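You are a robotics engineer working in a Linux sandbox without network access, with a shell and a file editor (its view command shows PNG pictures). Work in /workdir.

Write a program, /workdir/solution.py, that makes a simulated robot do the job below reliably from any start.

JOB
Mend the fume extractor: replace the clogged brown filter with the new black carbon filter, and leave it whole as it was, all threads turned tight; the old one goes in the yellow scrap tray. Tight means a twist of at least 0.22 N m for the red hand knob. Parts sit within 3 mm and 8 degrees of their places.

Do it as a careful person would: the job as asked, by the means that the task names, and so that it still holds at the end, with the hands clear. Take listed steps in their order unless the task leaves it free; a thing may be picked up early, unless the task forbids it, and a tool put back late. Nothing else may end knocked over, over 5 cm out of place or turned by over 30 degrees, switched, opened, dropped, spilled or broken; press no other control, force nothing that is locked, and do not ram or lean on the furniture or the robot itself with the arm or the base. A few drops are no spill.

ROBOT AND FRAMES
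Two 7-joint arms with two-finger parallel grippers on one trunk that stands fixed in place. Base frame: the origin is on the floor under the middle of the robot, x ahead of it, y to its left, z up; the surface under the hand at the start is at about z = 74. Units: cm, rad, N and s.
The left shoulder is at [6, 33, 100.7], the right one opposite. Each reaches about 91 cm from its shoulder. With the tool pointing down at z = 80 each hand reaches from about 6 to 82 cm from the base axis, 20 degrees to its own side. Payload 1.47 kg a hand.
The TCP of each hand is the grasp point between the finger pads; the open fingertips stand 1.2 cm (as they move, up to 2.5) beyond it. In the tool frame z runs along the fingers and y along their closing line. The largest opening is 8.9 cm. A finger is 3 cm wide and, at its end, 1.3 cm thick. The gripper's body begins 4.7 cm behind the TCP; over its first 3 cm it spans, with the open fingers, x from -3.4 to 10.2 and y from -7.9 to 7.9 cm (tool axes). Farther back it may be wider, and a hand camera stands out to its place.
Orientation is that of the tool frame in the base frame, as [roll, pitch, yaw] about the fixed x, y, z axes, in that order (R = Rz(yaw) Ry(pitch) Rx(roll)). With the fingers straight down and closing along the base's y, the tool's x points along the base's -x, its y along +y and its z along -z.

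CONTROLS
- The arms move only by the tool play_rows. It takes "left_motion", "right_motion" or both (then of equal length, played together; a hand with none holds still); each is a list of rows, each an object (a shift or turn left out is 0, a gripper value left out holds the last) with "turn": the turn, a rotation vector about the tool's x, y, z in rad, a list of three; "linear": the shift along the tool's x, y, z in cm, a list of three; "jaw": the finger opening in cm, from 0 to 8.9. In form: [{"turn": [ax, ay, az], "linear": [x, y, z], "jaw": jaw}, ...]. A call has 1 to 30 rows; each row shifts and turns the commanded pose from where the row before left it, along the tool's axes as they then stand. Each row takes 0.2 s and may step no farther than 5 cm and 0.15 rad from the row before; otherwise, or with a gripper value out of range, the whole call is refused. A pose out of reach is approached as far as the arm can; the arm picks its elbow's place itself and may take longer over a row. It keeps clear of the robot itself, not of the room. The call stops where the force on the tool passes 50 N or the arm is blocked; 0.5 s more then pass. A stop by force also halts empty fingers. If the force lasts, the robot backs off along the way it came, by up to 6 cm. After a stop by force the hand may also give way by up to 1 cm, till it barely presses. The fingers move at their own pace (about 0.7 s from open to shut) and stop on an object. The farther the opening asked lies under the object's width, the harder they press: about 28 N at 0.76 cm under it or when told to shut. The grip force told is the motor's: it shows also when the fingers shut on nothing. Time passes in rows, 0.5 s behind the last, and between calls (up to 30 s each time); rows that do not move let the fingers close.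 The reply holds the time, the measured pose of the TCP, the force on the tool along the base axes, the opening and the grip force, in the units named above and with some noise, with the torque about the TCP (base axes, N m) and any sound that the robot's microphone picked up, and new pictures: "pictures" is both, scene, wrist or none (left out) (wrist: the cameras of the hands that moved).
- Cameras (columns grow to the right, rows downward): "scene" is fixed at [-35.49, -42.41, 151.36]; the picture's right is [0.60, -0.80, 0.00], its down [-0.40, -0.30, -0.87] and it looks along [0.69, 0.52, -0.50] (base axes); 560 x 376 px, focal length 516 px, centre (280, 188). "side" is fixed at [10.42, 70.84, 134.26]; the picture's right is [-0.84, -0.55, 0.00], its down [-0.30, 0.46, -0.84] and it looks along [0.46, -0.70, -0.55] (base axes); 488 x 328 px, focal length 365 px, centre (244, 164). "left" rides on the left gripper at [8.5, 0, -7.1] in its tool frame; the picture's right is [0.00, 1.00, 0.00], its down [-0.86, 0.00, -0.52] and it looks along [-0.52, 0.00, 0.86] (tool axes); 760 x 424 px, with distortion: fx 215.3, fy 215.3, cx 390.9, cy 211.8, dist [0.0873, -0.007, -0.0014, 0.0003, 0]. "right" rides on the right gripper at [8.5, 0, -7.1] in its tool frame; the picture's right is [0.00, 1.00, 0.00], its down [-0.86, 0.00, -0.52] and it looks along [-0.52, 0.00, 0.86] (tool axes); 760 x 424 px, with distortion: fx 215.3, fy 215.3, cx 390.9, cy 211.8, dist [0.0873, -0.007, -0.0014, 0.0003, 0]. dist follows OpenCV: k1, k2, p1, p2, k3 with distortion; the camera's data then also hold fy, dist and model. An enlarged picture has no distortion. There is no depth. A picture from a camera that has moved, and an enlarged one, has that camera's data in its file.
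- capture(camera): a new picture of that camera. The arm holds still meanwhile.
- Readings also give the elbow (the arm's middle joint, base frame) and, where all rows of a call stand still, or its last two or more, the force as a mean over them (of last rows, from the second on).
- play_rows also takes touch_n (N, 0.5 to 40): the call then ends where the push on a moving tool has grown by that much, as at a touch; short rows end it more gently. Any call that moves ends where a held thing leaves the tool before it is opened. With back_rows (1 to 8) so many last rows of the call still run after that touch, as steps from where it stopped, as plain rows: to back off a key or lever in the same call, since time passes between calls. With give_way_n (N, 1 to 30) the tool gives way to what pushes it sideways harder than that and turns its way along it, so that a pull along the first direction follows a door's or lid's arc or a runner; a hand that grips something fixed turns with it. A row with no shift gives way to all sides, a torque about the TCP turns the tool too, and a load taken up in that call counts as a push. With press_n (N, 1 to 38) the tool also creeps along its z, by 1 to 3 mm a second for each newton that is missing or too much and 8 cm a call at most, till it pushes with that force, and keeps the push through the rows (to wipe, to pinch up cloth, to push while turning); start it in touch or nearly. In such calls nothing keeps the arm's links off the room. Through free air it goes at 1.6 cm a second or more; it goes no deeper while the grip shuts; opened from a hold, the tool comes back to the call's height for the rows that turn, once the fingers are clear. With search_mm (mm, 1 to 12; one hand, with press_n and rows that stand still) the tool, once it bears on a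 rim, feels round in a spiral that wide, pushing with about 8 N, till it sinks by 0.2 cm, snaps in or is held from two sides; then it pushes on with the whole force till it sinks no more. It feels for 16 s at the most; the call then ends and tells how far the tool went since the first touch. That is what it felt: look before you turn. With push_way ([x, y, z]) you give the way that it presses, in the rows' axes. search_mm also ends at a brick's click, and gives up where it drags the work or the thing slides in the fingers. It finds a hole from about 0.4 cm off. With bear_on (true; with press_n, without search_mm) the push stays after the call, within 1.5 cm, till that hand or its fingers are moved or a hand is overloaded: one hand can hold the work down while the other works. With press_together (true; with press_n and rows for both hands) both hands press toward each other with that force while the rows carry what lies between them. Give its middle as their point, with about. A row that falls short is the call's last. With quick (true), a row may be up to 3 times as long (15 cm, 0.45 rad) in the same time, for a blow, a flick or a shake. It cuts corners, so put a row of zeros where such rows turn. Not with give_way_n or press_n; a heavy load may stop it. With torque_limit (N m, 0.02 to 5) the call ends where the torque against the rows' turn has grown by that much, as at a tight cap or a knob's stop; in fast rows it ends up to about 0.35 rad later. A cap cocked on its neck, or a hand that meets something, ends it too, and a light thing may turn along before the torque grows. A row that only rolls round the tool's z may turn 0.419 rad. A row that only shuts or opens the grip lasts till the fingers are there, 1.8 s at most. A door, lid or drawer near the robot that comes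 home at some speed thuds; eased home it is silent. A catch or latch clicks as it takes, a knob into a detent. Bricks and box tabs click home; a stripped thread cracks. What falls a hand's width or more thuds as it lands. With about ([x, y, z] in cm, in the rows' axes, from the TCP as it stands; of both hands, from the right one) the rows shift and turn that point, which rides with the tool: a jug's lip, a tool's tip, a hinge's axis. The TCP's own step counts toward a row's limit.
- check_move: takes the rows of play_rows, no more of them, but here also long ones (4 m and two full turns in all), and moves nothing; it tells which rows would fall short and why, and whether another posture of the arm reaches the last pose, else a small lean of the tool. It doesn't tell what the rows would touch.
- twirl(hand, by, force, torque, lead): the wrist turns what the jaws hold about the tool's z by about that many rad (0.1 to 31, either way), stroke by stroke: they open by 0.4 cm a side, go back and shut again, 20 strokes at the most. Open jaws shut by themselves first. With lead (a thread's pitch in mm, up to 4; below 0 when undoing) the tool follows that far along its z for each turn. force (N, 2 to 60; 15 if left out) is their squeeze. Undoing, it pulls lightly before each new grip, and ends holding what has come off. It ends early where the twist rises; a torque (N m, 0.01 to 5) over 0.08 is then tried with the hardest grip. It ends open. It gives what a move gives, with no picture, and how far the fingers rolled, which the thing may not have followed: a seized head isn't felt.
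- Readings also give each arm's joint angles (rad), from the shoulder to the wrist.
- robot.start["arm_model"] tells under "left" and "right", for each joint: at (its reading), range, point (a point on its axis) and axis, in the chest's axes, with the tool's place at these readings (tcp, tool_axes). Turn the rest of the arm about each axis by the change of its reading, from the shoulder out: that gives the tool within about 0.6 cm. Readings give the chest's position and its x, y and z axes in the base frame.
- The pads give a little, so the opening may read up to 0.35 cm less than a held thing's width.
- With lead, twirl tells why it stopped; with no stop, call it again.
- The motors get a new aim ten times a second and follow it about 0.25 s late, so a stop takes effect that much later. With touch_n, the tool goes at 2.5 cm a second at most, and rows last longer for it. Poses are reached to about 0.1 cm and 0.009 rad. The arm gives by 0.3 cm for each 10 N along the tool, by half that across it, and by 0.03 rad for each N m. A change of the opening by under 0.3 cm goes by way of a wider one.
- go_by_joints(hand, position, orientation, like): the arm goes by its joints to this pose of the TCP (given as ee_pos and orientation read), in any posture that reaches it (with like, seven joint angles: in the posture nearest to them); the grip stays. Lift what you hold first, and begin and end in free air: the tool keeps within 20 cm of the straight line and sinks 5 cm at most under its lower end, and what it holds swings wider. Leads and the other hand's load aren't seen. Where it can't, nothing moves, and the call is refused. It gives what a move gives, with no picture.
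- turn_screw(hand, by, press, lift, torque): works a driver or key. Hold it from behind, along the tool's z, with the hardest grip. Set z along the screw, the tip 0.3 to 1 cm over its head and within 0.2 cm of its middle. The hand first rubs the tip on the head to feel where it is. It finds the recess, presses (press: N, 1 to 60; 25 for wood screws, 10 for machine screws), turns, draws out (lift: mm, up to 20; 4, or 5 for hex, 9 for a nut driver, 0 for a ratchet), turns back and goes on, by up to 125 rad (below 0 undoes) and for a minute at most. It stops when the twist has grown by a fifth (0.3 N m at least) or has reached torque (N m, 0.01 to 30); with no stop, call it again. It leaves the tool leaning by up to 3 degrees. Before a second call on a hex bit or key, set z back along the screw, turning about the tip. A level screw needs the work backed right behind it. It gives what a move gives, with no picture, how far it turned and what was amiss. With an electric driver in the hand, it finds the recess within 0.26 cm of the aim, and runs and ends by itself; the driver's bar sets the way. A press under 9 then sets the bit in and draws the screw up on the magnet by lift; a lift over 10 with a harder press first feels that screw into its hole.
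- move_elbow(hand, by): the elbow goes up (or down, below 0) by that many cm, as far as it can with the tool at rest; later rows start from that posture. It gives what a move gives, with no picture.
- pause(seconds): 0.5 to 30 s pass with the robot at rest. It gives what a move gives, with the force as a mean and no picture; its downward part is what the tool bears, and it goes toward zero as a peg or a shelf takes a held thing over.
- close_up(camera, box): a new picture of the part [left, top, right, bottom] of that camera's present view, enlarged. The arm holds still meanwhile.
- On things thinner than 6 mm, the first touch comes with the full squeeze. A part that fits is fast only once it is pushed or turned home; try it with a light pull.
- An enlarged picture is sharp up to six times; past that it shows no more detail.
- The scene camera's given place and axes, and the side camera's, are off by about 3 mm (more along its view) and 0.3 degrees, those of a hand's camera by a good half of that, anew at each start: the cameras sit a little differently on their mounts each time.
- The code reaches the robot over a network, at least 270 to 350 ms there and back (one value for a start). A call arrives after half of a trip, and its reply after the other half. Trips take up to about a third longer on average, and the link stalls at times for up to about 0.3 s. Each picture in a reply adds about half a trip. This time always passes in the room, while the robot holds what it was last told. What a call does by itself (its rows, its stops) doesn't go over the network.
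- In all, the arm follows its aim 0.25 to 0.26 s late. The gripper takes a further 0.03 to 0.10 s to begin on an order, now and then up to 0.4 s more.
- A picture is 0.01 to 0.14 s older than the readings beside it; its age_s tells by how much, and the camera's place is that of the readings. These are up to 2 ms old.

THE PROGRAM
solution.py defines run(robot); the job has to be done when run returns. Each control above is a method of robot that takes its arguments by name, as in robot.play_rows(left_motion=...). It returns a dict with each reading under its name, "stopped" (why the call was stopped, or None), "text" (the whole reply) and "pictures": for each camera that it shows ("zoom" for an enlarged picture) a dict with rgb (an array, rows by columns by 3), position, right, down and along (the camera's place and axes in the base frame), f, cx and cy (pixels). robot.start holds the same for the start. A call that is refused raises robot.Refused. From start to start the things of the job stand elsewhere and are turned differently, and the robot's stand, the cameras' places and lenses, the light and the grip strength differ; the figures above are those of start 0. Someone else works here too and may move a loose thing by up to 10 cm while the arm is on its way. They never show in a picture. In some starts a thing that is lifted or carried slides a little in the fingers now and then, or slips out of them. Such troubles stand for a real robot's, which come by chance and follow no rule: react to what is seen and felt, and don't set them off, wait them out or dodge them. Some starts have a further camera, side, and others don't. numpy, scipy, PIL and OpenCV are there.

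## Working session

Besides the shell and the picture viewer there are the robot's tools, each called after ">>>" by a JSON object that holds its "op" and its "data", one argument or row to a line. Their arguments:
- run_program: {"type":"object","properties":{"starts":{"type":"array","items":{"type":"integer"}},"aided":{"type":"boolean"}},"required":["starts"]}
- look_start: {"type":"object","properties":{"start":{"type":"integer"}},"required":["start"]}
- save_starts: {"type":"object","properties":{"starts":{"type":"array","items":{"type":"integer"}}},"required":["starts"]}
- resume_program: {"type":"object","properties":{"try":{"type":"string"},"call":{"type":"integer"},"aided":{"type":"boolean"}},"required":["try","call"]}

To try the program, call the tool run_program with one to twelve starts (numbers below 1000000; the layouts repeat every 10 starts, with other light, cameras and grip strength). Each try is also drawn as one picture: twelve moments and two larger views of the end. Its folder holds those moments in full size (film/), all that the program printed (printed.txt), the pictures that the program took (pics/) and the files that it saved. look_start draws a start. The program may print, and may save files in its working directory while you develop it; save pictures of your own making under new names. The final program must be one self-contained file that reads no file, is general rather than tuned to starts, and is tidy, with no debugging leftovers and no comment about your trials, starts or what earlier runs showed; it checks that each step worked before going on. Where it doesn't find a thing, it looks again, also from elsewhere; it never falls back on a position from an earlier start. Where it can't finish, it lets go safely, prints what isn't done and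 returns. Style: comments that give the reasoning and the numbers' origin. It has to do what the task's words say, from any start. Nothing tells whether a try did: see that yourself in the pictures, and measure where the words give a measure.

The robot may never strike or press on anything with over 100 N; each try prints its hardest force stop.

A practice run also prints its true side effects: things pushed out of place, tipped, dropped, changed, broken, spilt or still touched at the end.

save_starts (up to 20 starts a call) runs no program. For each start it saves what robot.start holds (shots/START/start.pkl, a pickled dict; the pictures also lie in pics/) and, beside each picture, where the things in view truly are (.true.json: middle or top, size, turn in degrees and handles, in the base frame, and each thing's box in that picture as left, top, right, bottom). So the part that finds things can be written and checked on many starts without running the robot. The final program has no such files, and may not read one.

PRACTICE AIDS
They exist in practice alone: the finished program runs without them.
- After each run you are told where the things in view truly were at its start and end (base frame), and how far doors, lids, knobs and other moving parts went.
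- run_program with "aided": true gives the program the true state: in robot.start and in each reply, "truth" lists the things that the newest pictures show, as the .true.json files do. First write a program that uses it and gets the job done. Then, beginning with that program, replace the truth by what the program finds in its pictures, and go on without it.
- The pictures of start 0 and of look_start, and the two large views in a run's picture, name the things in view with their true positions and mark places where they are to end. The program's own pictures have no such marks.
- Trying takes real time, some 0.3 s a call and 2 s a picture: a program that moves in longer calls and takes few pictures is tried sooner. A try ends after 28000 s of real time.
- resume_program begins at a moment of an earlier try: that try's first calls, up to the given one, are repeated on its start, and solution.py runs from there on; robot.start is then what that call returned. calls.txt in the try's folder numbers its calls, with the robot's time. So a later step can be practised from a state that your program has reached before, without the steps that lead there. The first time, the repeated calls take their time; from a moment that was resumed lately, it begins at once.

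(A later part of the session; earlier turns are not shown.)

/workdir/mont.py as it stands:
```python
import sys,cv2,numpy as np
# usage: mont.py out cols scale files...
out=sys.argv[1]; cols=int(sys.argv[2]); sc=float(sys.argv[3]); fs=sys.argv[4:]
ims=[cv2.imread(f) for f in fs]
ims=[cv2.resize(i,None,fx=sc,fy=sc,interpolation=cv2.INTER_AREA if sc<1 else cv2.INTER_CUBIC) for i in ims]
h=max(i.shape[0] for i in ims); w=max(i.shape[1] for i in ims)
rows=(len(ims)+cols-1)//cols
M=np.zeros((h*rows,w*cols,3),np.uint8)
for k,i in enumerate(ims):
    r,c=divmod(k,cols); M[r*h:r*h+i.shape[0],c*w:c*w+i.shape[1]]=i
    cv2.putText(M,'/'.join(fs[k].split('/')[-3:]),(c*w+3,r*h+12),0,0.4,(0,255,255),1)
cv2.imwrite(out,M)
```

View /workdir/m.png

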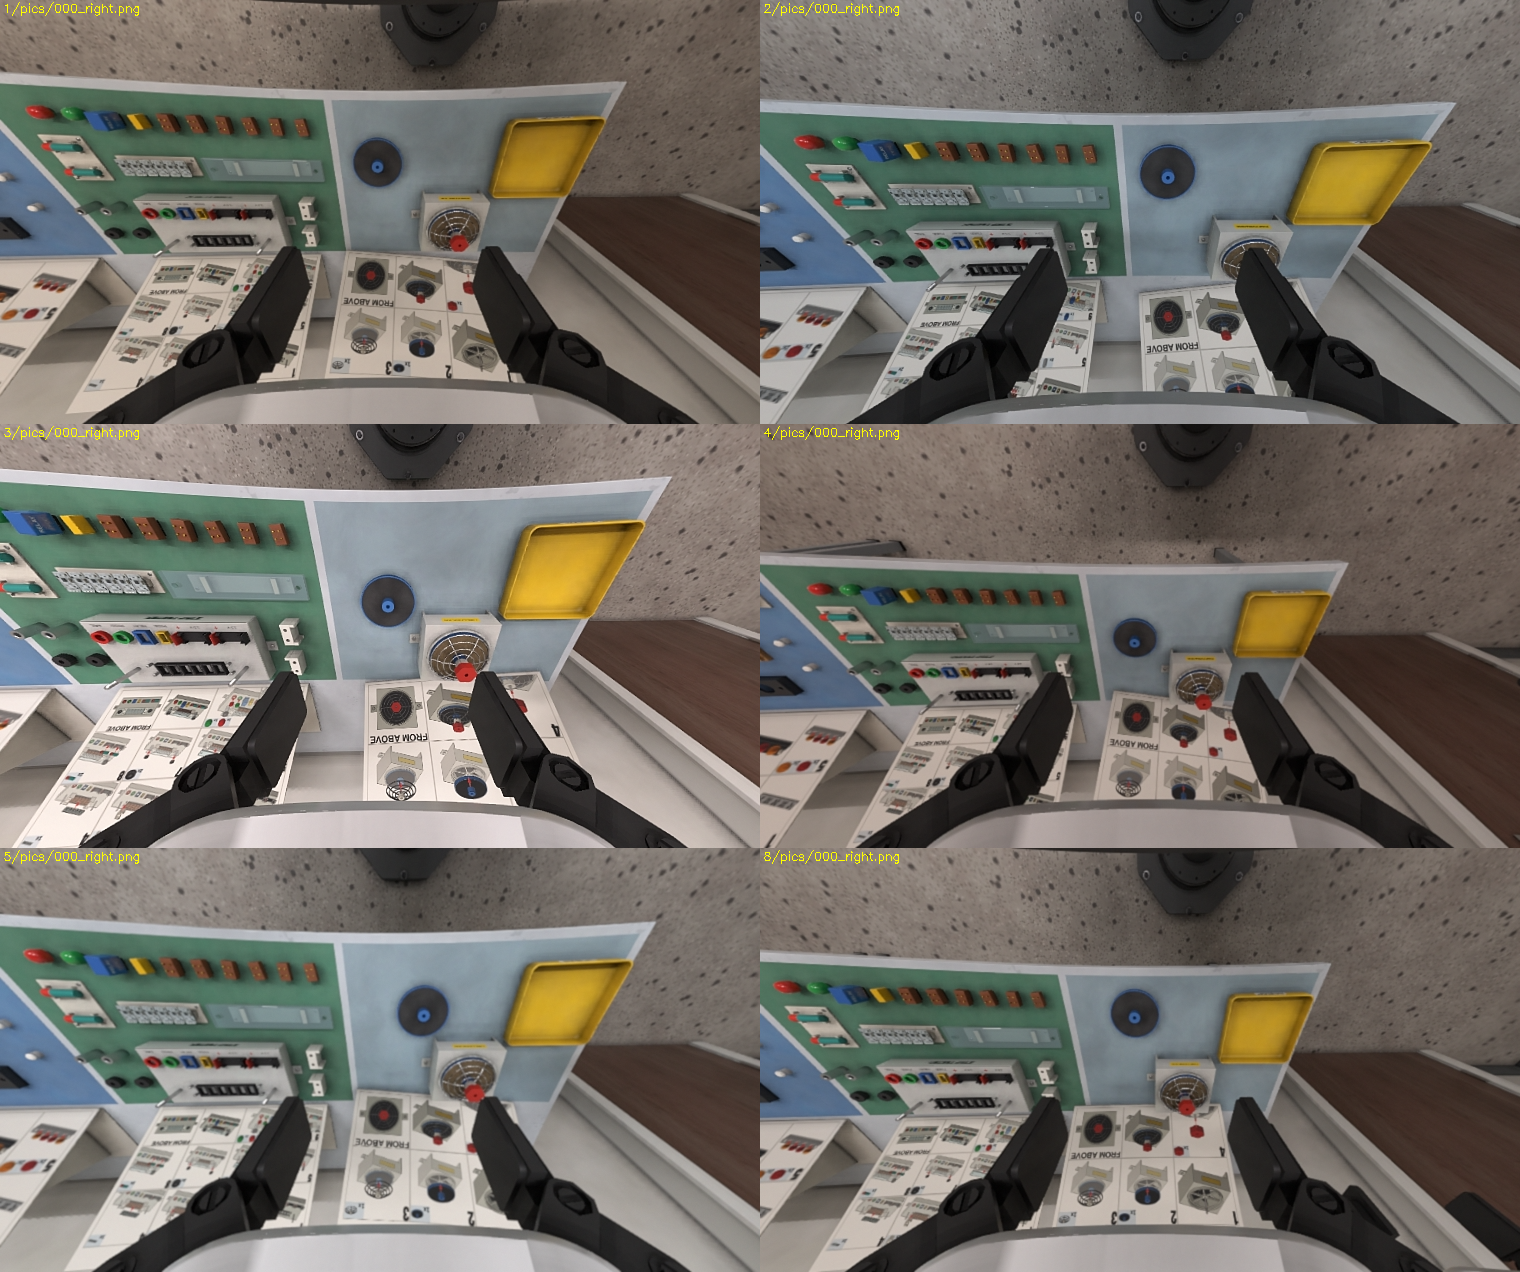

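```bash
cd /workdir; cat > lib0.py <<'E'
import numpy as np, cv2
from scipy.spatial.transform import Rotation as Rot
def pose(r,h):
    return np.array(r[h+'_ee_pos'],float), Rot.from_euler('xyz',r[h+'_orientation']).as_matrix()
def down(yaw=0.,pitch=0.):
    # yaw about base z; pitch>0 leans the fingers away from the robot
    return (Rot.from_euler('z',yaw)*Rot.from_euler('y',-pitch)).as_matrix()@np.diag([-1.,1,-1])
def rows_to(p0,R0,p1,R1,step=4.0,jaw=None):
    rv=Rot.from_matrix(R0.T@R1).as_rotvec(); d=np.array(p1)-p0
    n=max(1,int(np.ceil(max(np.linalg.norm(d)/step,np.linalg.norm(rv)/0.14))))
    rows=[];R=R0
    for i in range(n):
        row={'linear':(R.T@d/n).tolist(),'turn':(rv/n).tolist()}
        if jaw is not None: row['jaw']=jaw
        rows.append(row); R=R@Rot.from_rotvec(rv/n).as_matrix()
    return rows
class B:
    def __init__(s,robot): s.r=robot; s.last=robot.start
    def play(s,h,rows,**k):
        for i in range(0,len(rows),30):
            s.last=s.r.play_rows(**{h+'_motion':rows[i:i+30]},**k)
            if s.last['stopped']: print('STOP',s.last['stopped']); break
        return s.last
    def go(s,h,p,R=None,step=4.0,jaw=None,**k):
        p0,R0=pose(s.last,h)
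        if R is None: R=R0
        s.play(h,rows_to(p0,R0,p,R,step,jaw),**k)
        p1,R1=pose(s.last,h)
        print(h,'go',np.round(p,2),'err',np.round(p1-p,2),np.round(Rot.from_matrix(R1@R.T).as_rotvec(),3),'F',s.last[h+'_ft_force'],'gap',s.last[h+'_finger_gap'],'t',s.last['clock'])
        return s.last
def T(r,name):
    for t in (r['truth']['things'] if isinstance(r['truth'],dict) else r['truth']):
        if t['name']==name: return t
E
cat lib0.py > solution.py; cat >> solution.py <<'E'
def run(robot):
    b=B(robot)
    print(robot.start['truth'])
    k=np.array(T(robot.start,'red hand knob')['centre'])
    f=np.array(T(robot.start,'black carbon filter')['centre'])
    r=robot.close_up(camera='side',box=[40,60,220,220]); print(r['text']); print({a:b_ for a,b_ in r['pictures']['zoom'].items() if a!='rgb'},r['pictures']['zoom']['rgb'].shape)
    robot.close_up(camera='side',box=[175,140,255,220])
    b.go('left',[35,40,112])
    b.go('right',k+[-8,0,20],down())
    r=robot.capture(camera='right');print(r['text'])
    b.go('right',k+[-12,0,16],down(0,0.5))
    robot.capture(camera='right')
    robot.close_up(camera='right',box=[290,100,490,300])
    b.go('right',k+[-8,0,5],down(0,0.3))
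    robot.capture(camera='right')
    robot.close_up(camera='right',box=[290,100,490,300])
    b.go('right',k+[0,0,5],down())
    robot.capture(camera='right')
    robot.close_up(camera='right',box=[290,80,490,280])
    b.go('right',[f[0],f[1],92],down())
    b.go('right',f+[0,0,7],down())
    robot.capture(camera='right')
    robot.close_up(camera='right',box=[290,80,490,280])
    b.go('right',[f[0],f[1],100],down())
E
```

```text
(no output)
```

>>> {"op": "run_program", "data": {
  "starts": [0],
  "aided": true
}}

```text
start 0: the program ran to its end; ended at 19 s after 19 calls; force stops 0; side effects: none; picture: runs/002_start0/film.png
truly, at the start (base frame, cm): black carbon filter middle [47.7, -1.9, 75.3], turned 130.0 degrees; wire guard middle [60.5, 11.0, 83.0], turned -90.0 degrees; red hand knob middle [60.5, 11.0, 85.5], turned -90.0 degrees; clogged brown filter middle [60.5, 11.0, 81.9], turned -90.0 degrees; fume scrap top [46.5, 27.5, 74.4], turned -90.0 degrees; yellow scrap tray middle [46.5, 27.5, 75.5], turned -90.0 degrees; brown probe block middle [39.7, -20.5, 75.2], turned -84.0 degrees; brown probe block middle [39.7, -25.3, 75.2], turned -90.0 degrees; brown probe block middle [39.7, -30.1, 75.2], turned -83.0 degrees; clear press plate middle [48.5, -30.0, 75.6], turned -90.0 degrees; white end stop middle [58.0, -23.0, 75.6], turned -90.0 degrees
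truly, at the end (base frame, cm): black carbon filter middle [47.7, -1.9, 75.3], turned 130.0 degrees; wire guard middle [60.5, 11.0, 83.0], turned -90.0 degrees; red hand knob middle [60.5, 11.0, 85.5], turned -90.0 degrees; clogged brown filter middle [60.5, 11.0, 81.9], turned -90.0 degrees; fume scrap top [46.5, 27.5, 74.4], turned -90.0 degrees; brown probe block middle [39.7, -20.5, 75.2], turned -84.0 degrees; white end stop middle [58.0, -23.0, 75.6], turned -90.0 degrees; brown probe block middle [39.7, -25.3, 75.2], turned -90.0 degrees; clear press plate middle [48.5, -30.0, 75.6], turned -90.0 degrees; white end stop middle [66.2, -24.0, 75.6], turned 90.0 degrees; brown probe block middle [39.7, -30.1, 75.2], turned -83.0 degrees; yellow scrap tray middle [46.5, 27.5, 75.5], turned -90.0 degrees; leaflet middle [82.0, 10.9, 87.3], turned -102.0 degrees; brown probe block middle [39.7, -34.9, 75.2], turned -96.0 degrees
}, {'name': 'wire guard', 'centre': [60.5, 11.0, 83.0], 'size': [11.3, 11.1, 2.9], 'yaw': -90.0, 'tilt': 0, 'foot_top_z': [81.5, 84.5]}, {'name': 'red hand knob', 'centre': [60.5, 11.0, 85.5], 'size': [3.6, 3.6, 2.0], 'yaw': -90.0, 'tilt': 0, 'foot_top_z': [84.5, 86.5]}, {'name': 'clogged brown filter', 'centre': [60.5, 11.0, 81.9], 'size': [11.0, 11.0, 2.6], 'yaw': -90.0, 'tilt': 0, 'foot_top_z': [80.6, 83.2]}, {'name': 'fume scrap', 'top': [46.5, 27.5, 74.4], 'size': [15.4, 15.4], 'yaw': -90.0}, {'name': 'yellow scrap tray', 'centre': [46.5, 27.5, 75.5], 'size': [16.0, 16.0, 3.0], 'yaw': -90.0, 'tilt': 0, 'foot_top_z': [74.0, 77.0]}, {'name': 'brown probe block', 'centre': [39.7, -20.5, 75.2], 'size': [1.8, 3.0, 2.5], 'yaw': -84.0, 'tilt': 0, 'foot_top_z': [74.0, 76.5]}, {'name': 'brown probe block', 'centre': [39.7, -25.3, 75.2], 'size':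 [1.8, 3.0, 2.5], 'yaw': -90.0, 'tilt': 0, 'foot_top_z': [74.0, 76.5]}, {'name': 'brown probe block', 'centre': [39.7, -30.1, 75.2], 'size': [1.8, 3.0, 2.5], 'yaw': -83.0, 'tilt': 0, 'foot_top_z': [74.0, 76.5]}, {'name': 'clear press plate', 'centre': [48.5, -30.0, 75.6], 'size': [23.8, 4.8, 0.8], 'yaw': -90.0, 'tilt': 0, 'foot_top_z': [75.2, 76.0]}, {'name': 'white end stop', 'centre': [58.0, -23.0, 75.6], 'size': [2.8, 4.8, 3.2], 'yaw': -90.0, 'tilt': 0, 'foot_top_z': [74.0, 77.2]}]
2.05 times; it has an f, cx and cy of its own
{'position': array([ 10.42,  70.84, 134.26]), 'right': array([-0.8353, -0.5498,  0.    ]), 'down': array([-0.3   ,  0.4558, -0.838 ]), 'along': array([ 0.4607, -0.7   , -0.5457]), 'f': 747.8, 'cx': 477.7, 'cy': 213.2, 'age_s': 0.06} (328, 488, 3)
left go [ 35  40 112] err [-0.23 -0.09  0.07] [-0.003  0.    -0.001] F [0.2, -1.1, -0.3] gap 8.86 t 2.3
right go [ 52.5  11.  105.5] err [-0.13 -0.02  0.06] [ 0.    -0.    -0.001] F [0.3, -0.2, 0.5] gap 8.87 t 4.5
taken
right go [ 48.5  11.  101.5] err [ 0.22  0.02 -0.01] [-0.001  0.001  0.001] F [0.1, -0.6, -0.1] gap 8.87 t 6.7
right go [52.5 11.  90.5] err [-0.35  0.11  0.01] [ 0.002 -0.002 -0.   ] F [0.1, -0.3, -1.6] gap 8.87 t 9.2
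right go [60.5 11.  90.5] err [0.2  0.   0.07] [0.004 0.002 0.005] F [0.6, -0.2, 1.1] gap 8.87 t 11.7
right go [47.7 -1.9 92. ] err [-0.03  0.05  0.03] [-0.004 -0.004 -0.004] F [1.0, -0.4, 0.4] gap 8.87 t 14.5
right go [47.7 -1.9 82.3] err [0.19 0.12 0.1 ] [ 0.002  0.006 -0.004] F [0.2, -0.4, -0.2] gap 8.87 t 16.0
right go [ 47.7  -1.9 100. ] err [-0.12 -0.11 -0.13] [-0.002 -0.007  0.005] F [0.0, 0.6, 0.9] gap 8.87 t 18.9
```

```bash
cd /workdir; ls runs/002_start0 runs/002_start0/pics; cat runs/002_start0/calls.txt; python3 mont.py m.png 2 1 $(ls runs/002_start0/pics/*.png | grep -v 000_)
```

```text
runs/002_start0:
calls.txt
film
film.png
pics
printed.txt
solution.py

runs/002_start0/pics:
000_left.json
000_left.png
000_right.json
000_right.png
000_scene.json
000_scene.png
000_side.json
000_side.png
001_zoom.json
001_zoom.png
002_zoom.json
002_zoom.png
005_right.json
005_right.png
008_right.json
008_right.png
009_zoom.json
009_zoom.png
011_right.json
011_right.png
012_zoom.json
012_zoom.png
014_right.json
014_right.png
016_zoom.json
016_zoom.png
019_right.json
019_right.png
020_zoom.json
020_zoom.png
1 0.3 s close_up
2 0.7 s close_up
3 2.3 s play_rows
4 4.5 s play_rows
5 4.9 s capture
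6 6.7 s play_rows
7 7.0 s capture
8 7.5 s close_up
9 9.2 s play_rows
10 9.6 s capture
11 10.1 s close_up
12 11.7 s play_rows
13 12.0 s capture
14 12.4 s close_up
15 14.5 s play_rows
16 16.0 s play_rows
17 16.3 s capture
18 16.8 s close_up
19 18.9 s play_rows
```

View /workdir/m.png

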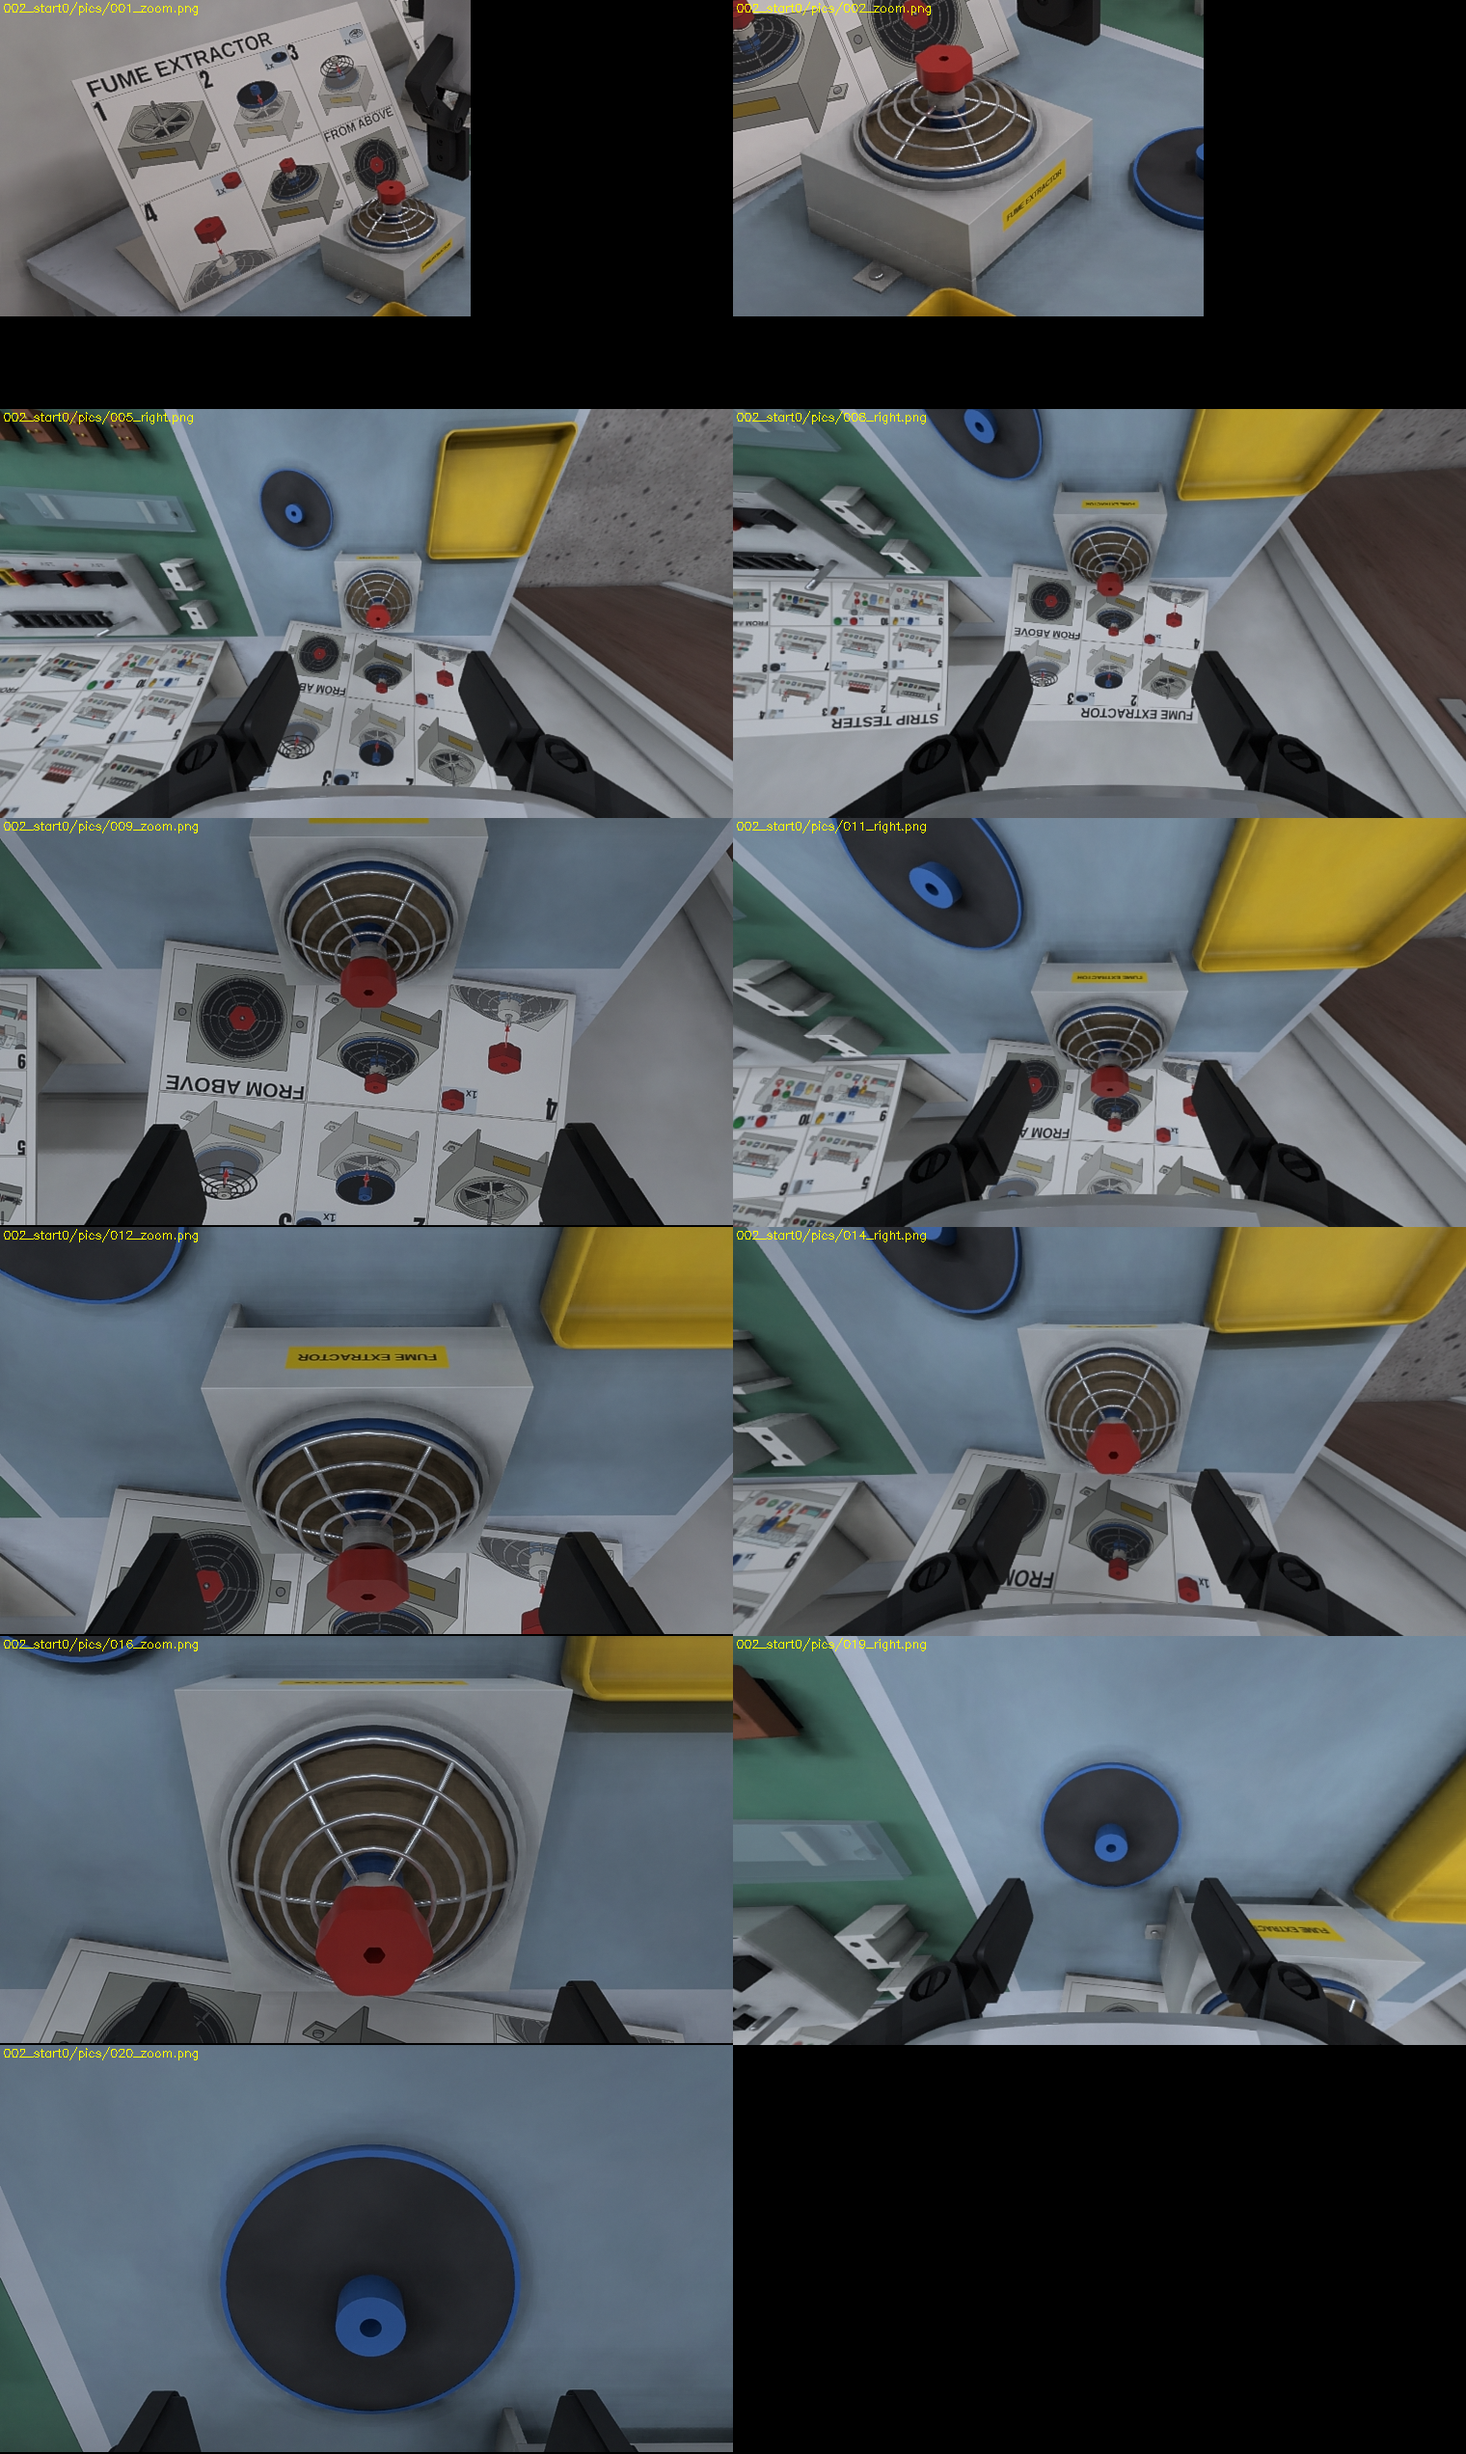

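```bash
cd /workdir; cat lib0.py > solution.py; cat >> solution.py <<'E'
def run(robot):
    b=B(robot)
    k=np.array(T(robot.start,'red hand knob')['centre'])
    b.go('left',[35,40,112])
    spot=np.array([44,10.,80])
    b.go('right',[44,10,95],down())
    for i in range(3):
        r=b.play('right',[{}]); print('zero',r['right_ee_pos'],r['right_orientation'])
    for i in range(4):
        r=b.play('right',[{'linear':[0.05,0,0]}]); print('small',r['right_ee_pos'],r['right_orientation'])
    for i in range(4):
        r=b.play('right',[{'linear':[-0.05,0,0]}]); print('small',r['right_ee_pos'],r['right_orientation'])
    for i in range(2):
        r=b.play('right',[{'linear':[3,0,0]}]); print('big',r['right_ee_pos'],r['right_orientation'])
        r=b.play('right',[{'linear':[-3,0,0]}]); print('big',r['right_ee_pos'],r['right_orientation'])
    for g in (6,4.5,3.4,2.3,0.5):
        b.go('right',[44,10,78.0],down(),jaw=g)
        r=b.play('right',[{'linear':[0,0,0.2]}]*15,touch_n=3)
        print(g,r['text'] if g==6 else '',r['right_ee_pos'],r['right_ft_force'],r['right_finger_gap'],r['stopped'])
    b.go('right',[44,10,92],down(),jaw=6)
    b.go('right',k+[0,0,6],down())
    b.go('right',k+[0,0,1.6],down(),step=2)
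    b.go('right',k+[0,0,1.6],down(),step=2)
    r=b.play('right',[{'jaw':0}]);print(r['text'])
    robot.close_up(camera='side',box=[175,120,255,200])
    for i in range(4):
        r=robot.twirl(hand='right',by=-15,force=30,lead=-1.0); b.last=r
        print(r['text'], [ (a,v) for a,v in r.items() if a not in robot.start])
        print(T(r,'red hand knob'))
        r=robot.close_up(camera='side',box=[175,120,255,200])
        print(T(r,'red hand knob'))
        if b.last['right_grip_force']>5: break
    p,R=pose(b.last,'right')
    b.go('right',p+[0,0,4],R,step=1)
    r=robot.close_up(camera='side',box=[175,120,255,200])
    print(T(r,'red hand knob'))
    robot.close_up(camera='right',box=[290,130,490,330])
E
```

```text
(no output)
```

>>> {"op": "run_program", "data": {
  "starts": [0],
  "aided": true
}}

```text
start 0: the program ran to its end; ended at 233 s after 42 calls; force stops 0; side effects: fume knob is still touched; picture: runs/003_start0/film.png
truly, at the start (base frame, cm): black carbon filter middle [47.7, -1.9, 75.3], turned 130.0 degrees; wire guard middle [60.5, 11.0, 83.0], turned -90.0 degrees; red hand knob middle [60.5, 11.0, 85.5], turned -90.0 degrees; clogged brown filter middle [60.5, 11.0, 81.9], turned -90.0 degrees; fume scrap top [46.5, 27.5, 74.4], turned -90.0 degrees; yellow scrap tray middle [46.5, 27.5, 75.5], turned -90.0 degrees; brown probe block middle [39.7, -20.5, 75.2], turned -84.0 degrees; brown probe block middle [39.7, -25.3, 75.2], turned -90.0 degrees; brown probe block middle [39.7, -30.1, 75.2], turned -83.0 degrees; clear press plate middle [48.5, -30.0, 75.6], turned -90.0 degrees; white end stop middle [58.0, -23.0, 75.6], turned -90.0 degrees
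truly, at the end (base frame, cm): black carbon filter middle [42.9, 4.6, 75.3], turned 133.0 degrees; wire guard middle [60.5, 11.0, 83.0], turned -90.0 degrees; red hand knob middle [60.5, 10.9, 90.7], turned -69.0 degrees; clogged brown filter middle [60.5, 11.0, 81.9], turned -90.0 degrees; fume scrap top [46.5, 27.5, 74.4], turned -90.0 degrees; leaflet middle [82.0, 10.9, 87.3], turned -102.0 degrees; yellow scrap tray middle [46.5, 27.5, 75.5], turned -90.0 degrees; white end stop middle [58.0, -23.0, 75.6], turned -90.0 degrees; white end stop middle [66.2, -24.0, 75.6], turned 90.0 degrees; brown probe block middle [39.7, -20.5, 75.2], turned -84.0 degrees
orientation: [-3.141, 0.0, -3.141]
left_ft_force: [-0.7, 0.3, -0.6]
left_mean force: [0.04, 0.0, -0.2]
left_torque: [0.02, -0.01, -0.03]
left_finger_gap: 8.86
left_grip_force: 0.0
left_joint angles: [0.906, -0.869, -0.632, 2.098, -0.48, 1.78, -2.786]
left_elbow: [-3.93, 50.7, 122.92]
right_ee_pos: [60.49, 11.0, 87.73]
right_orientation: [-3.129, -0.007, 2.784]
right_ft_force: [0.7, 0.0, 0.0]
right_mean force: [0.1, 0.0, -0.23]
right_torque: [0.01, -0.02, -0.01]
right_finger_gap: 5.33
right_grip_force: 0.0
right_joint angles: [0.539, 1.045, 0.363, 0.738, -0.316, 1.412, -2.002]
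right_elbow: [28.66, -17.14, 111.28]
chest position: [0.02, 0.01, 100.69]
chest axes: [[1.0, 0.0, 0.0], [0.0, 1.0, 0.0], [0.0, 0.0, 1.0]]
fingers rolled: -14.992
strokes: 6 [('left_mean force', [0.04, 0.0, -0.2]), ('right_mean force', [0.1, 0.0, -0.23]), ('fingers rolled', -14.992), ('strokes', 6)]
{'name': 'red hand knob', 'centre': [60.5, 11.0, 85.9], 'size': [3.6, 3.6, 2.0], 'yaw': 70.0, 'tilt': 0, 'foot_top_z': [84.9, 86.9]}
{'name': 'red hand knob', 'centre': [60.5, 11.0, 85.9], 'size': [3.6, 3.6, 2.0], 'yaw': 70.0, 'tilt': 0, 'foot_top_z': [84.9, 86.9]}
clock: 230.0
left_ee_pos: [34.76, 39.87, 112.0]
left_orientation: [-3.141, 0.0, -3.141]
left_ft_force: [-0.4, 0.2, 0.0]
left_torque: [-0.02, 0.02, 0.01]
left_finger_gap: 8.86
left_grip_force: 0.0
left_joint angles: [0.906, -0.869, -0.632, 2.098, -0.48, 1.778, -2.786]
left_elbow: [-3.78, 50.64, 122.92]
right_ee_pos: [60.45, 10.98, 88.52]
right_orientation: [-3.126, -0.002, -2.794]
right_ft_force: [0.9, 1.2, -0.3]
right_torque: [0.02, 0.01, 0.0]
right_finger_gap: 3.61
right_grip_force: 27.6
right_joint angles: [0.508, 1.037, 0.452, 0.752, -0.403, 1.422, -2.672]
right_elbow: [28.89, -17.5, 111.4]
chest position: [0.02, 0.01, 100.69]
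chest axes: [[1.0, 0.0, 0.0], [0.0, 1.0, 0.0], [0.0, 0.0, 1.0]]
fingers rolled: -10.123
strokes: 4
stopped: it has come off its thread and is still held [('fingers rolled', -10.123), ('strokes', 4)]
{'name': 'red hand knob', 'centre': [60.5, 10.9, 86.7], 'size': [3.6, 3.6, 2.0], 'yaw': -69.0, 'tilt': 0, 'foot_top_z': [85.7, 87.7]}
{'name': 'red hand knob', 'centre': [60.5, 10.9, 86.7], 'size': [3.6, 3.6, 2.0], 'yaw': -69.0, 'tilt': 0, 'foot_top_z': [85.7, 87.7]}
right go [60.45 10.98 92.52] err [ 0.   -0.02 -0.02] [-0.001  0.002  0.   ] F [0.6, 0.5, -0.6] gap 3.61 t 232.3
{'name': 'red hand knob', 'centre': [60.5, 10.9, 90.7], 'size': [3.6, 3.6, 2.0], 'yaw': -69.0, 'tilt': 0, 'foot_top_z': [89.7, 91.7]}
```

```bash
cd /workdir; d=$(ls -d runs/* | tail -1); grep -v '^left_\|^chest\|elbow' $d/printed.txt; ls $d/pics
```

```text
left go [ 35  40 112] err [-0.24 -0.16  0.01] [-0.003  0.    -0.001] F [0.2, -1.2, -0.3] gap 8.86 t 1.4
right go [44 10 95] err [-0.02 -0.1   0.02] [ 0.    -0.    -0.001] F [0.4, -0.2, 0.4] gap 8.87 t 4.5
zero [43.98, 9.9, 95.02] [-3.142, 0.0, 3.141]
zero [43.98, 9.9, 95.02] [-3.142, 0.0, 3.141]
zero [43.98, 9.9, 95.02] [-3.142, 0.0, 3.141]
small [43.92, 10.0, 95.04] [-3.142, 0.0, 3.141]
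small [43.93, 9.99, 95.03] [-3.142, 0.0, 3.141]
small [43.93, 9.99, 95.03] [-3.142, 0.0, 3.141]
small [43.86, 9.91, 95.05] [-3.142, 0.0, 3.141]
small [43.86, 9.91, 95.04] [-3.142, 0.0, 3.141]
small [43.92, 9.98, 94.93] [-3.142, 0.0, 3.141]
small [43.92, 9.98, 94.94] [-3.142, 0.0, 3.141]
small [44.04, 9.95, 95.03] [-3.142, 0.0, 3.141]
big [41.06, 9.99, 94.99] [-3.142, 0.002, 3.141]
big [44.1, 10.0, 94.9] [-3.142, -0.002, 3.141]
big [41.18, 10.04, 95.0] [-3.142, 0.002, 3.14]
big [44.04, 10.02, 94.94] [-3.142, 0.0, 3.141]
right go [44. 10. 78.] err [-0.07  0.19  0.34] [ 0.    -0.    -0.001] F [0.1, 0.9, 0.3] gap 6.01 t 22.7
STOP stopped in row 8 (right hand): the force on the tool changed by as much as was asked; the commanded pose now lies on the row's line, as far along as the tool got
6 clock: 25.0
right_ee_pos: [43.98, 9.99, 77.12]
right_orientation: [-3.142, 0.0, 3.141]
right_ft_force: [0.1, -0.3, 1.0]
right_torque: [0.01, 0.01, 0.01]
right_finger_gap: 6.01
right_grip_force: 0.1
right_joint angles: [0.956, 0.607, -0.122, 1.796, 0.101, 0.744, -2.36]
right joints allow a turn about the tool's z of: [5.934, -1.396]
stopped in row 8 (right hand): the force on the tool changed by as much as was asked; the commanded pose now lies on the row's line, as far along as the tool got [43.98, 9.99, 77.12] [0.1, -0.3, 1.0] 6.01 stopped in row 8 (right hand): the force on the tool changed by as much as was asked; the commanded pose now lies on the row's line, as far along as the tool got
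right go [44. 10. 78.] err [-0.03 -0.05 -0.11] [ 0.    -0.    -0.001] F [0.5, -0.1, 1.0] gap 4.47 t 26.5
STOP stopped in row 5 (right hand): the force on the tool changed by as much as was asked; the commanded pose now lies on the row's line, as far along as the tool got
4.5  [43.94, 9.98, 77.32] [-0.5, 0.5, 0.3] 4.47 stopped in row 5 (right hand): the force on the tool changed by as much as was asked; the commanded pose now lies on the row's line, as far along as the tool got
right go [44. 10. 78.] err [ 0.01 -0.01  0.05] [ 0.    -0.    -0.001] F [-0.6, -0.2, 0.6] gap 3.38 t 29.4
STOP stopped in row 5 (right hand): the force on the tool changed by as much as was asked; the commanded pose now lies on the row's line, as far along as the tool got
3.4  [44.08, 10.07, 77.46] [-0.6, 0.5, 0.5] 3.38 stopped in row 5 (right hand): the force on the tool changed by as much as was asked; the commanded pose now lies on the row's line, as far along as the tool got
right go [44. 10. 78.] err [-0.02  0.   -0.02] [ 0.    -0.    -0.001] F [-0.2, -0.7, 0.3] gap 2.28 t 32.2
STOP stopped in row 5 (right hand): the force on the tool changed by as much as was asked; the commanded pose now lies on the row's line, as far along as the tool got
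2.3  [44.02, 10.03, 77.52] [-0.2, 0.5, 0.0] 2.28 stopped in row 5 (right hand): the force on the tool changed by as much as was asked; the commanded pose now lies on the row's line, as far along as the tool got
right go [44. 10. 78.] err [ 0.02 -0.14  0.04] [-0.002  0.    -0.001] F [-0.1, -0.1, 0.5] gap 0.42 t 35.5
STOP stopped in row 5 (right hand): the force on the tool changed by as much as was asked; the commanded pose now lies on the row's line, as far along as the tool got
0.5  [43.9, 9.86, 77.47] [0.5, 0.1, 0.4] 0.42 stopped in row 5 (right hand): the force on the tool changed by as much as was asked; the commanded pose now lies on the row's line, as far along as the tool got
right go [44 10 92] err [-0.06 -0.15 -0.06] [0.007 0.006 0.008] F [0.0, -0.5, 0.1] gap 6.03 t 39.0
right go [60.5 11.  91.5] err [0.1  0.13 0.28] [ 0.002 -0.004 -0.001] F [-0.2, 0.1, 0.8] gap 6.03 t 41.5
right go [60.5 11.  87.1] err [-0.01 -0.17 -0.15] [ 0.002 -0.004 -0.001] F [0.3, -0.1, 0.0] gap 6.03 t 43.7
right go [60.5 11.  87.1] err [ 0.02 -0.06 -0.01] [-0.004  0.005 -0.001] F [-0.5, -0.5, -0.8] gap 6.03 t 44.9
clock: 46.3
right_ee_pos: [60.5, 10.99, 87.16]
right_orientation: [-3.138, -0.003, 3.141]
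right_ft_force: [0.4, 0.9, 0.0]
right_mean force: [-0.02, 0.01, 0.17]
right_torque: [0.04, 0.06, -0.01]
right_finger_gap: 3.59
right_grip_force: 28.2
right_joint angles: [0.717, 0.998, -0.091, 0.806, 0.079, 1.346, -2.491]
right joints allow a turn about the tool's z of: [5.76, -0.698]
clock: 108.4
right_ee_pos: [60.5, 10.96, 87.37]
right_orientation: [3.14, 0.0, -2.79]
right_ft_force: [0.8, -0.5, -0.1]
right_mean force: [0.07, 0.03, -0.01]
right_torque: [-0.01, -0.01, -0.02]
right_finger_gap: 5.33
right_grip_force: 0.1
right_joint angles: [0.515, 1.012, 0.38, 0.815, -0.326, 1.358, -2.697]
fingers rolled: -12.915
strokes: 5 [('left_mean force', [0.02, -0.01, 0.08]), ('right_mean force', [0.07, 0.03, -0.01]), ('fingers rolled', -12.915), ('strokes', 5)]
{'name': 'red hand knob', 'centre': [60.5, 11.0, 85.7], 'size': [3.6, 3.6, 2.0], 'yaw': -70.0, 'tilt': 0, 'foot_top_z': [84.7, 86.7]}
{'name': 'red hand knob', 'centre': [60.5, 11.0, 85.7], 'size': [3.6, 3.6, 2.0], 'yaw': -70.0, 'tilt': 0, 'foot_top_z': [84.7, 86.7]}
clock: 184.5
right_ee_pos: [60.49, 11.0, 87.73]
right_orientation: [-3.129, -0.007, 2.784]
right_ft_force: [0.7, 0.0, 0.0]
right_mean force: [0.1, 0.0, -0.23]
right_torque: [0.01, -0.02, -0.01]
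right_finger_gap: 5.33
right_grip_force: 0.0
right_joint angles: [0.539, 1.045, 0.363, 0.738, -0.316, 1.412, -2.002]
fingers rolled: -14.992
strokes: 6 [('left_mean force', [0.04, 0.0, -0.2]), ('right_mean force', [0.1, 0.0, -0.23]), ('fingers rolled', -14.992), ('strokes', 6)]
{'name': 'red hand knob', 'centre': [60.5, 11.0, 85.9], 'size': [3.6, 3.6, 2.0], 'yaw': 70.0, 'tilt': 0, 'foot_top_z': [84.9, 86.9]}
{'name': 'red hand knob', 'centre': [60.5, 11.0, 85.9], 'size': [3.6, 3.6, 2.0], 'yaw': 70.0, 'tilt': 0, 'foot_top_z': [84.9, 86.9]}
clock: 230.0
right_ee_pos: [60.45, 10.98, 88.52]
right_orientation: [-3.126, -0.002, -2.794]
right_ft_force: [0.9, 1.2, -0.3]
right_torque: [0.02, 0.01, 0.0]
right_finger_gap: 3.61
right_grip_force: 27.6
right_joint angles: [0.508, 1.037, 0.452, 0.752, -0.403, 1.422, -2.672]
fingers rolled: -10.123
strokes: 4
stopped: it has come off its thread and is still held [('fingers rolled', -10.123), ('strokes', 4)]
{'name': 'red hand knob', 'centre': [60.5, 10.9, 86.7], 'size': [3.6, 3.6, 2.0], 'yaw': -69.0, 'tilt': 0, 'foot_top_z': [85.7, 87.7]}
{'name': 'red hand knob', 'centre': [60.5, 10.9, 86.7], 'size': [3.6, 3.6, 2.0], 'yaw': -69.0, 'tilt': 0, 'foot_top_z': [85.7, 87.7]}
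right go [60.45 10.98 92.52] err [ 0.   -0.02 -0.02] [-0.001  0.002  0.   ] F [0.6, 0.5, -0.6] gap 3.61 t 232.3
{'name': 'red hand knob', 'centre': [60.5, 10.9, 90.7], 'size': [3.6, 3.6, 2.0], 'yaw': -69.0, 'tilt': 0, 'foot_top_z': [89.7, 91.7]}
000_left.json
000_left.png
000_right.json
000_right.png
000_scene.json
000_scene.png
000_side.json
000_side.png
040_zoom.json
040_zoom.png
043_zoom.json
043_zoom.png
046_zoom.json
046_zoom.png
049_zoom.json
049_zoom.png
051_zoom.json
051_zoom.png
052_zoom.json
052_zoom.png
```

```bash
cd /workdir; d=runs/003_start0/pics; python3 mont.py m.png 3 0.8 $d/040_zoom.png $d/051_zoom.png $d/052_zoom.png; cat runs/003_start0/calls.txt | tail -12
```

```text
31 44.9 s play_rows
32 46.3 s play_rows
33 46.6 s close_up
34 108.4 s twirl
35 108.7 s close_up
36 184.5 s twirl
37 184.9 s close_up
38 230.0 s twirl
39 230.4 s close_up
40 232.3 s play_rows
41 232.6 s close_up
42 233.1 s close_up
```

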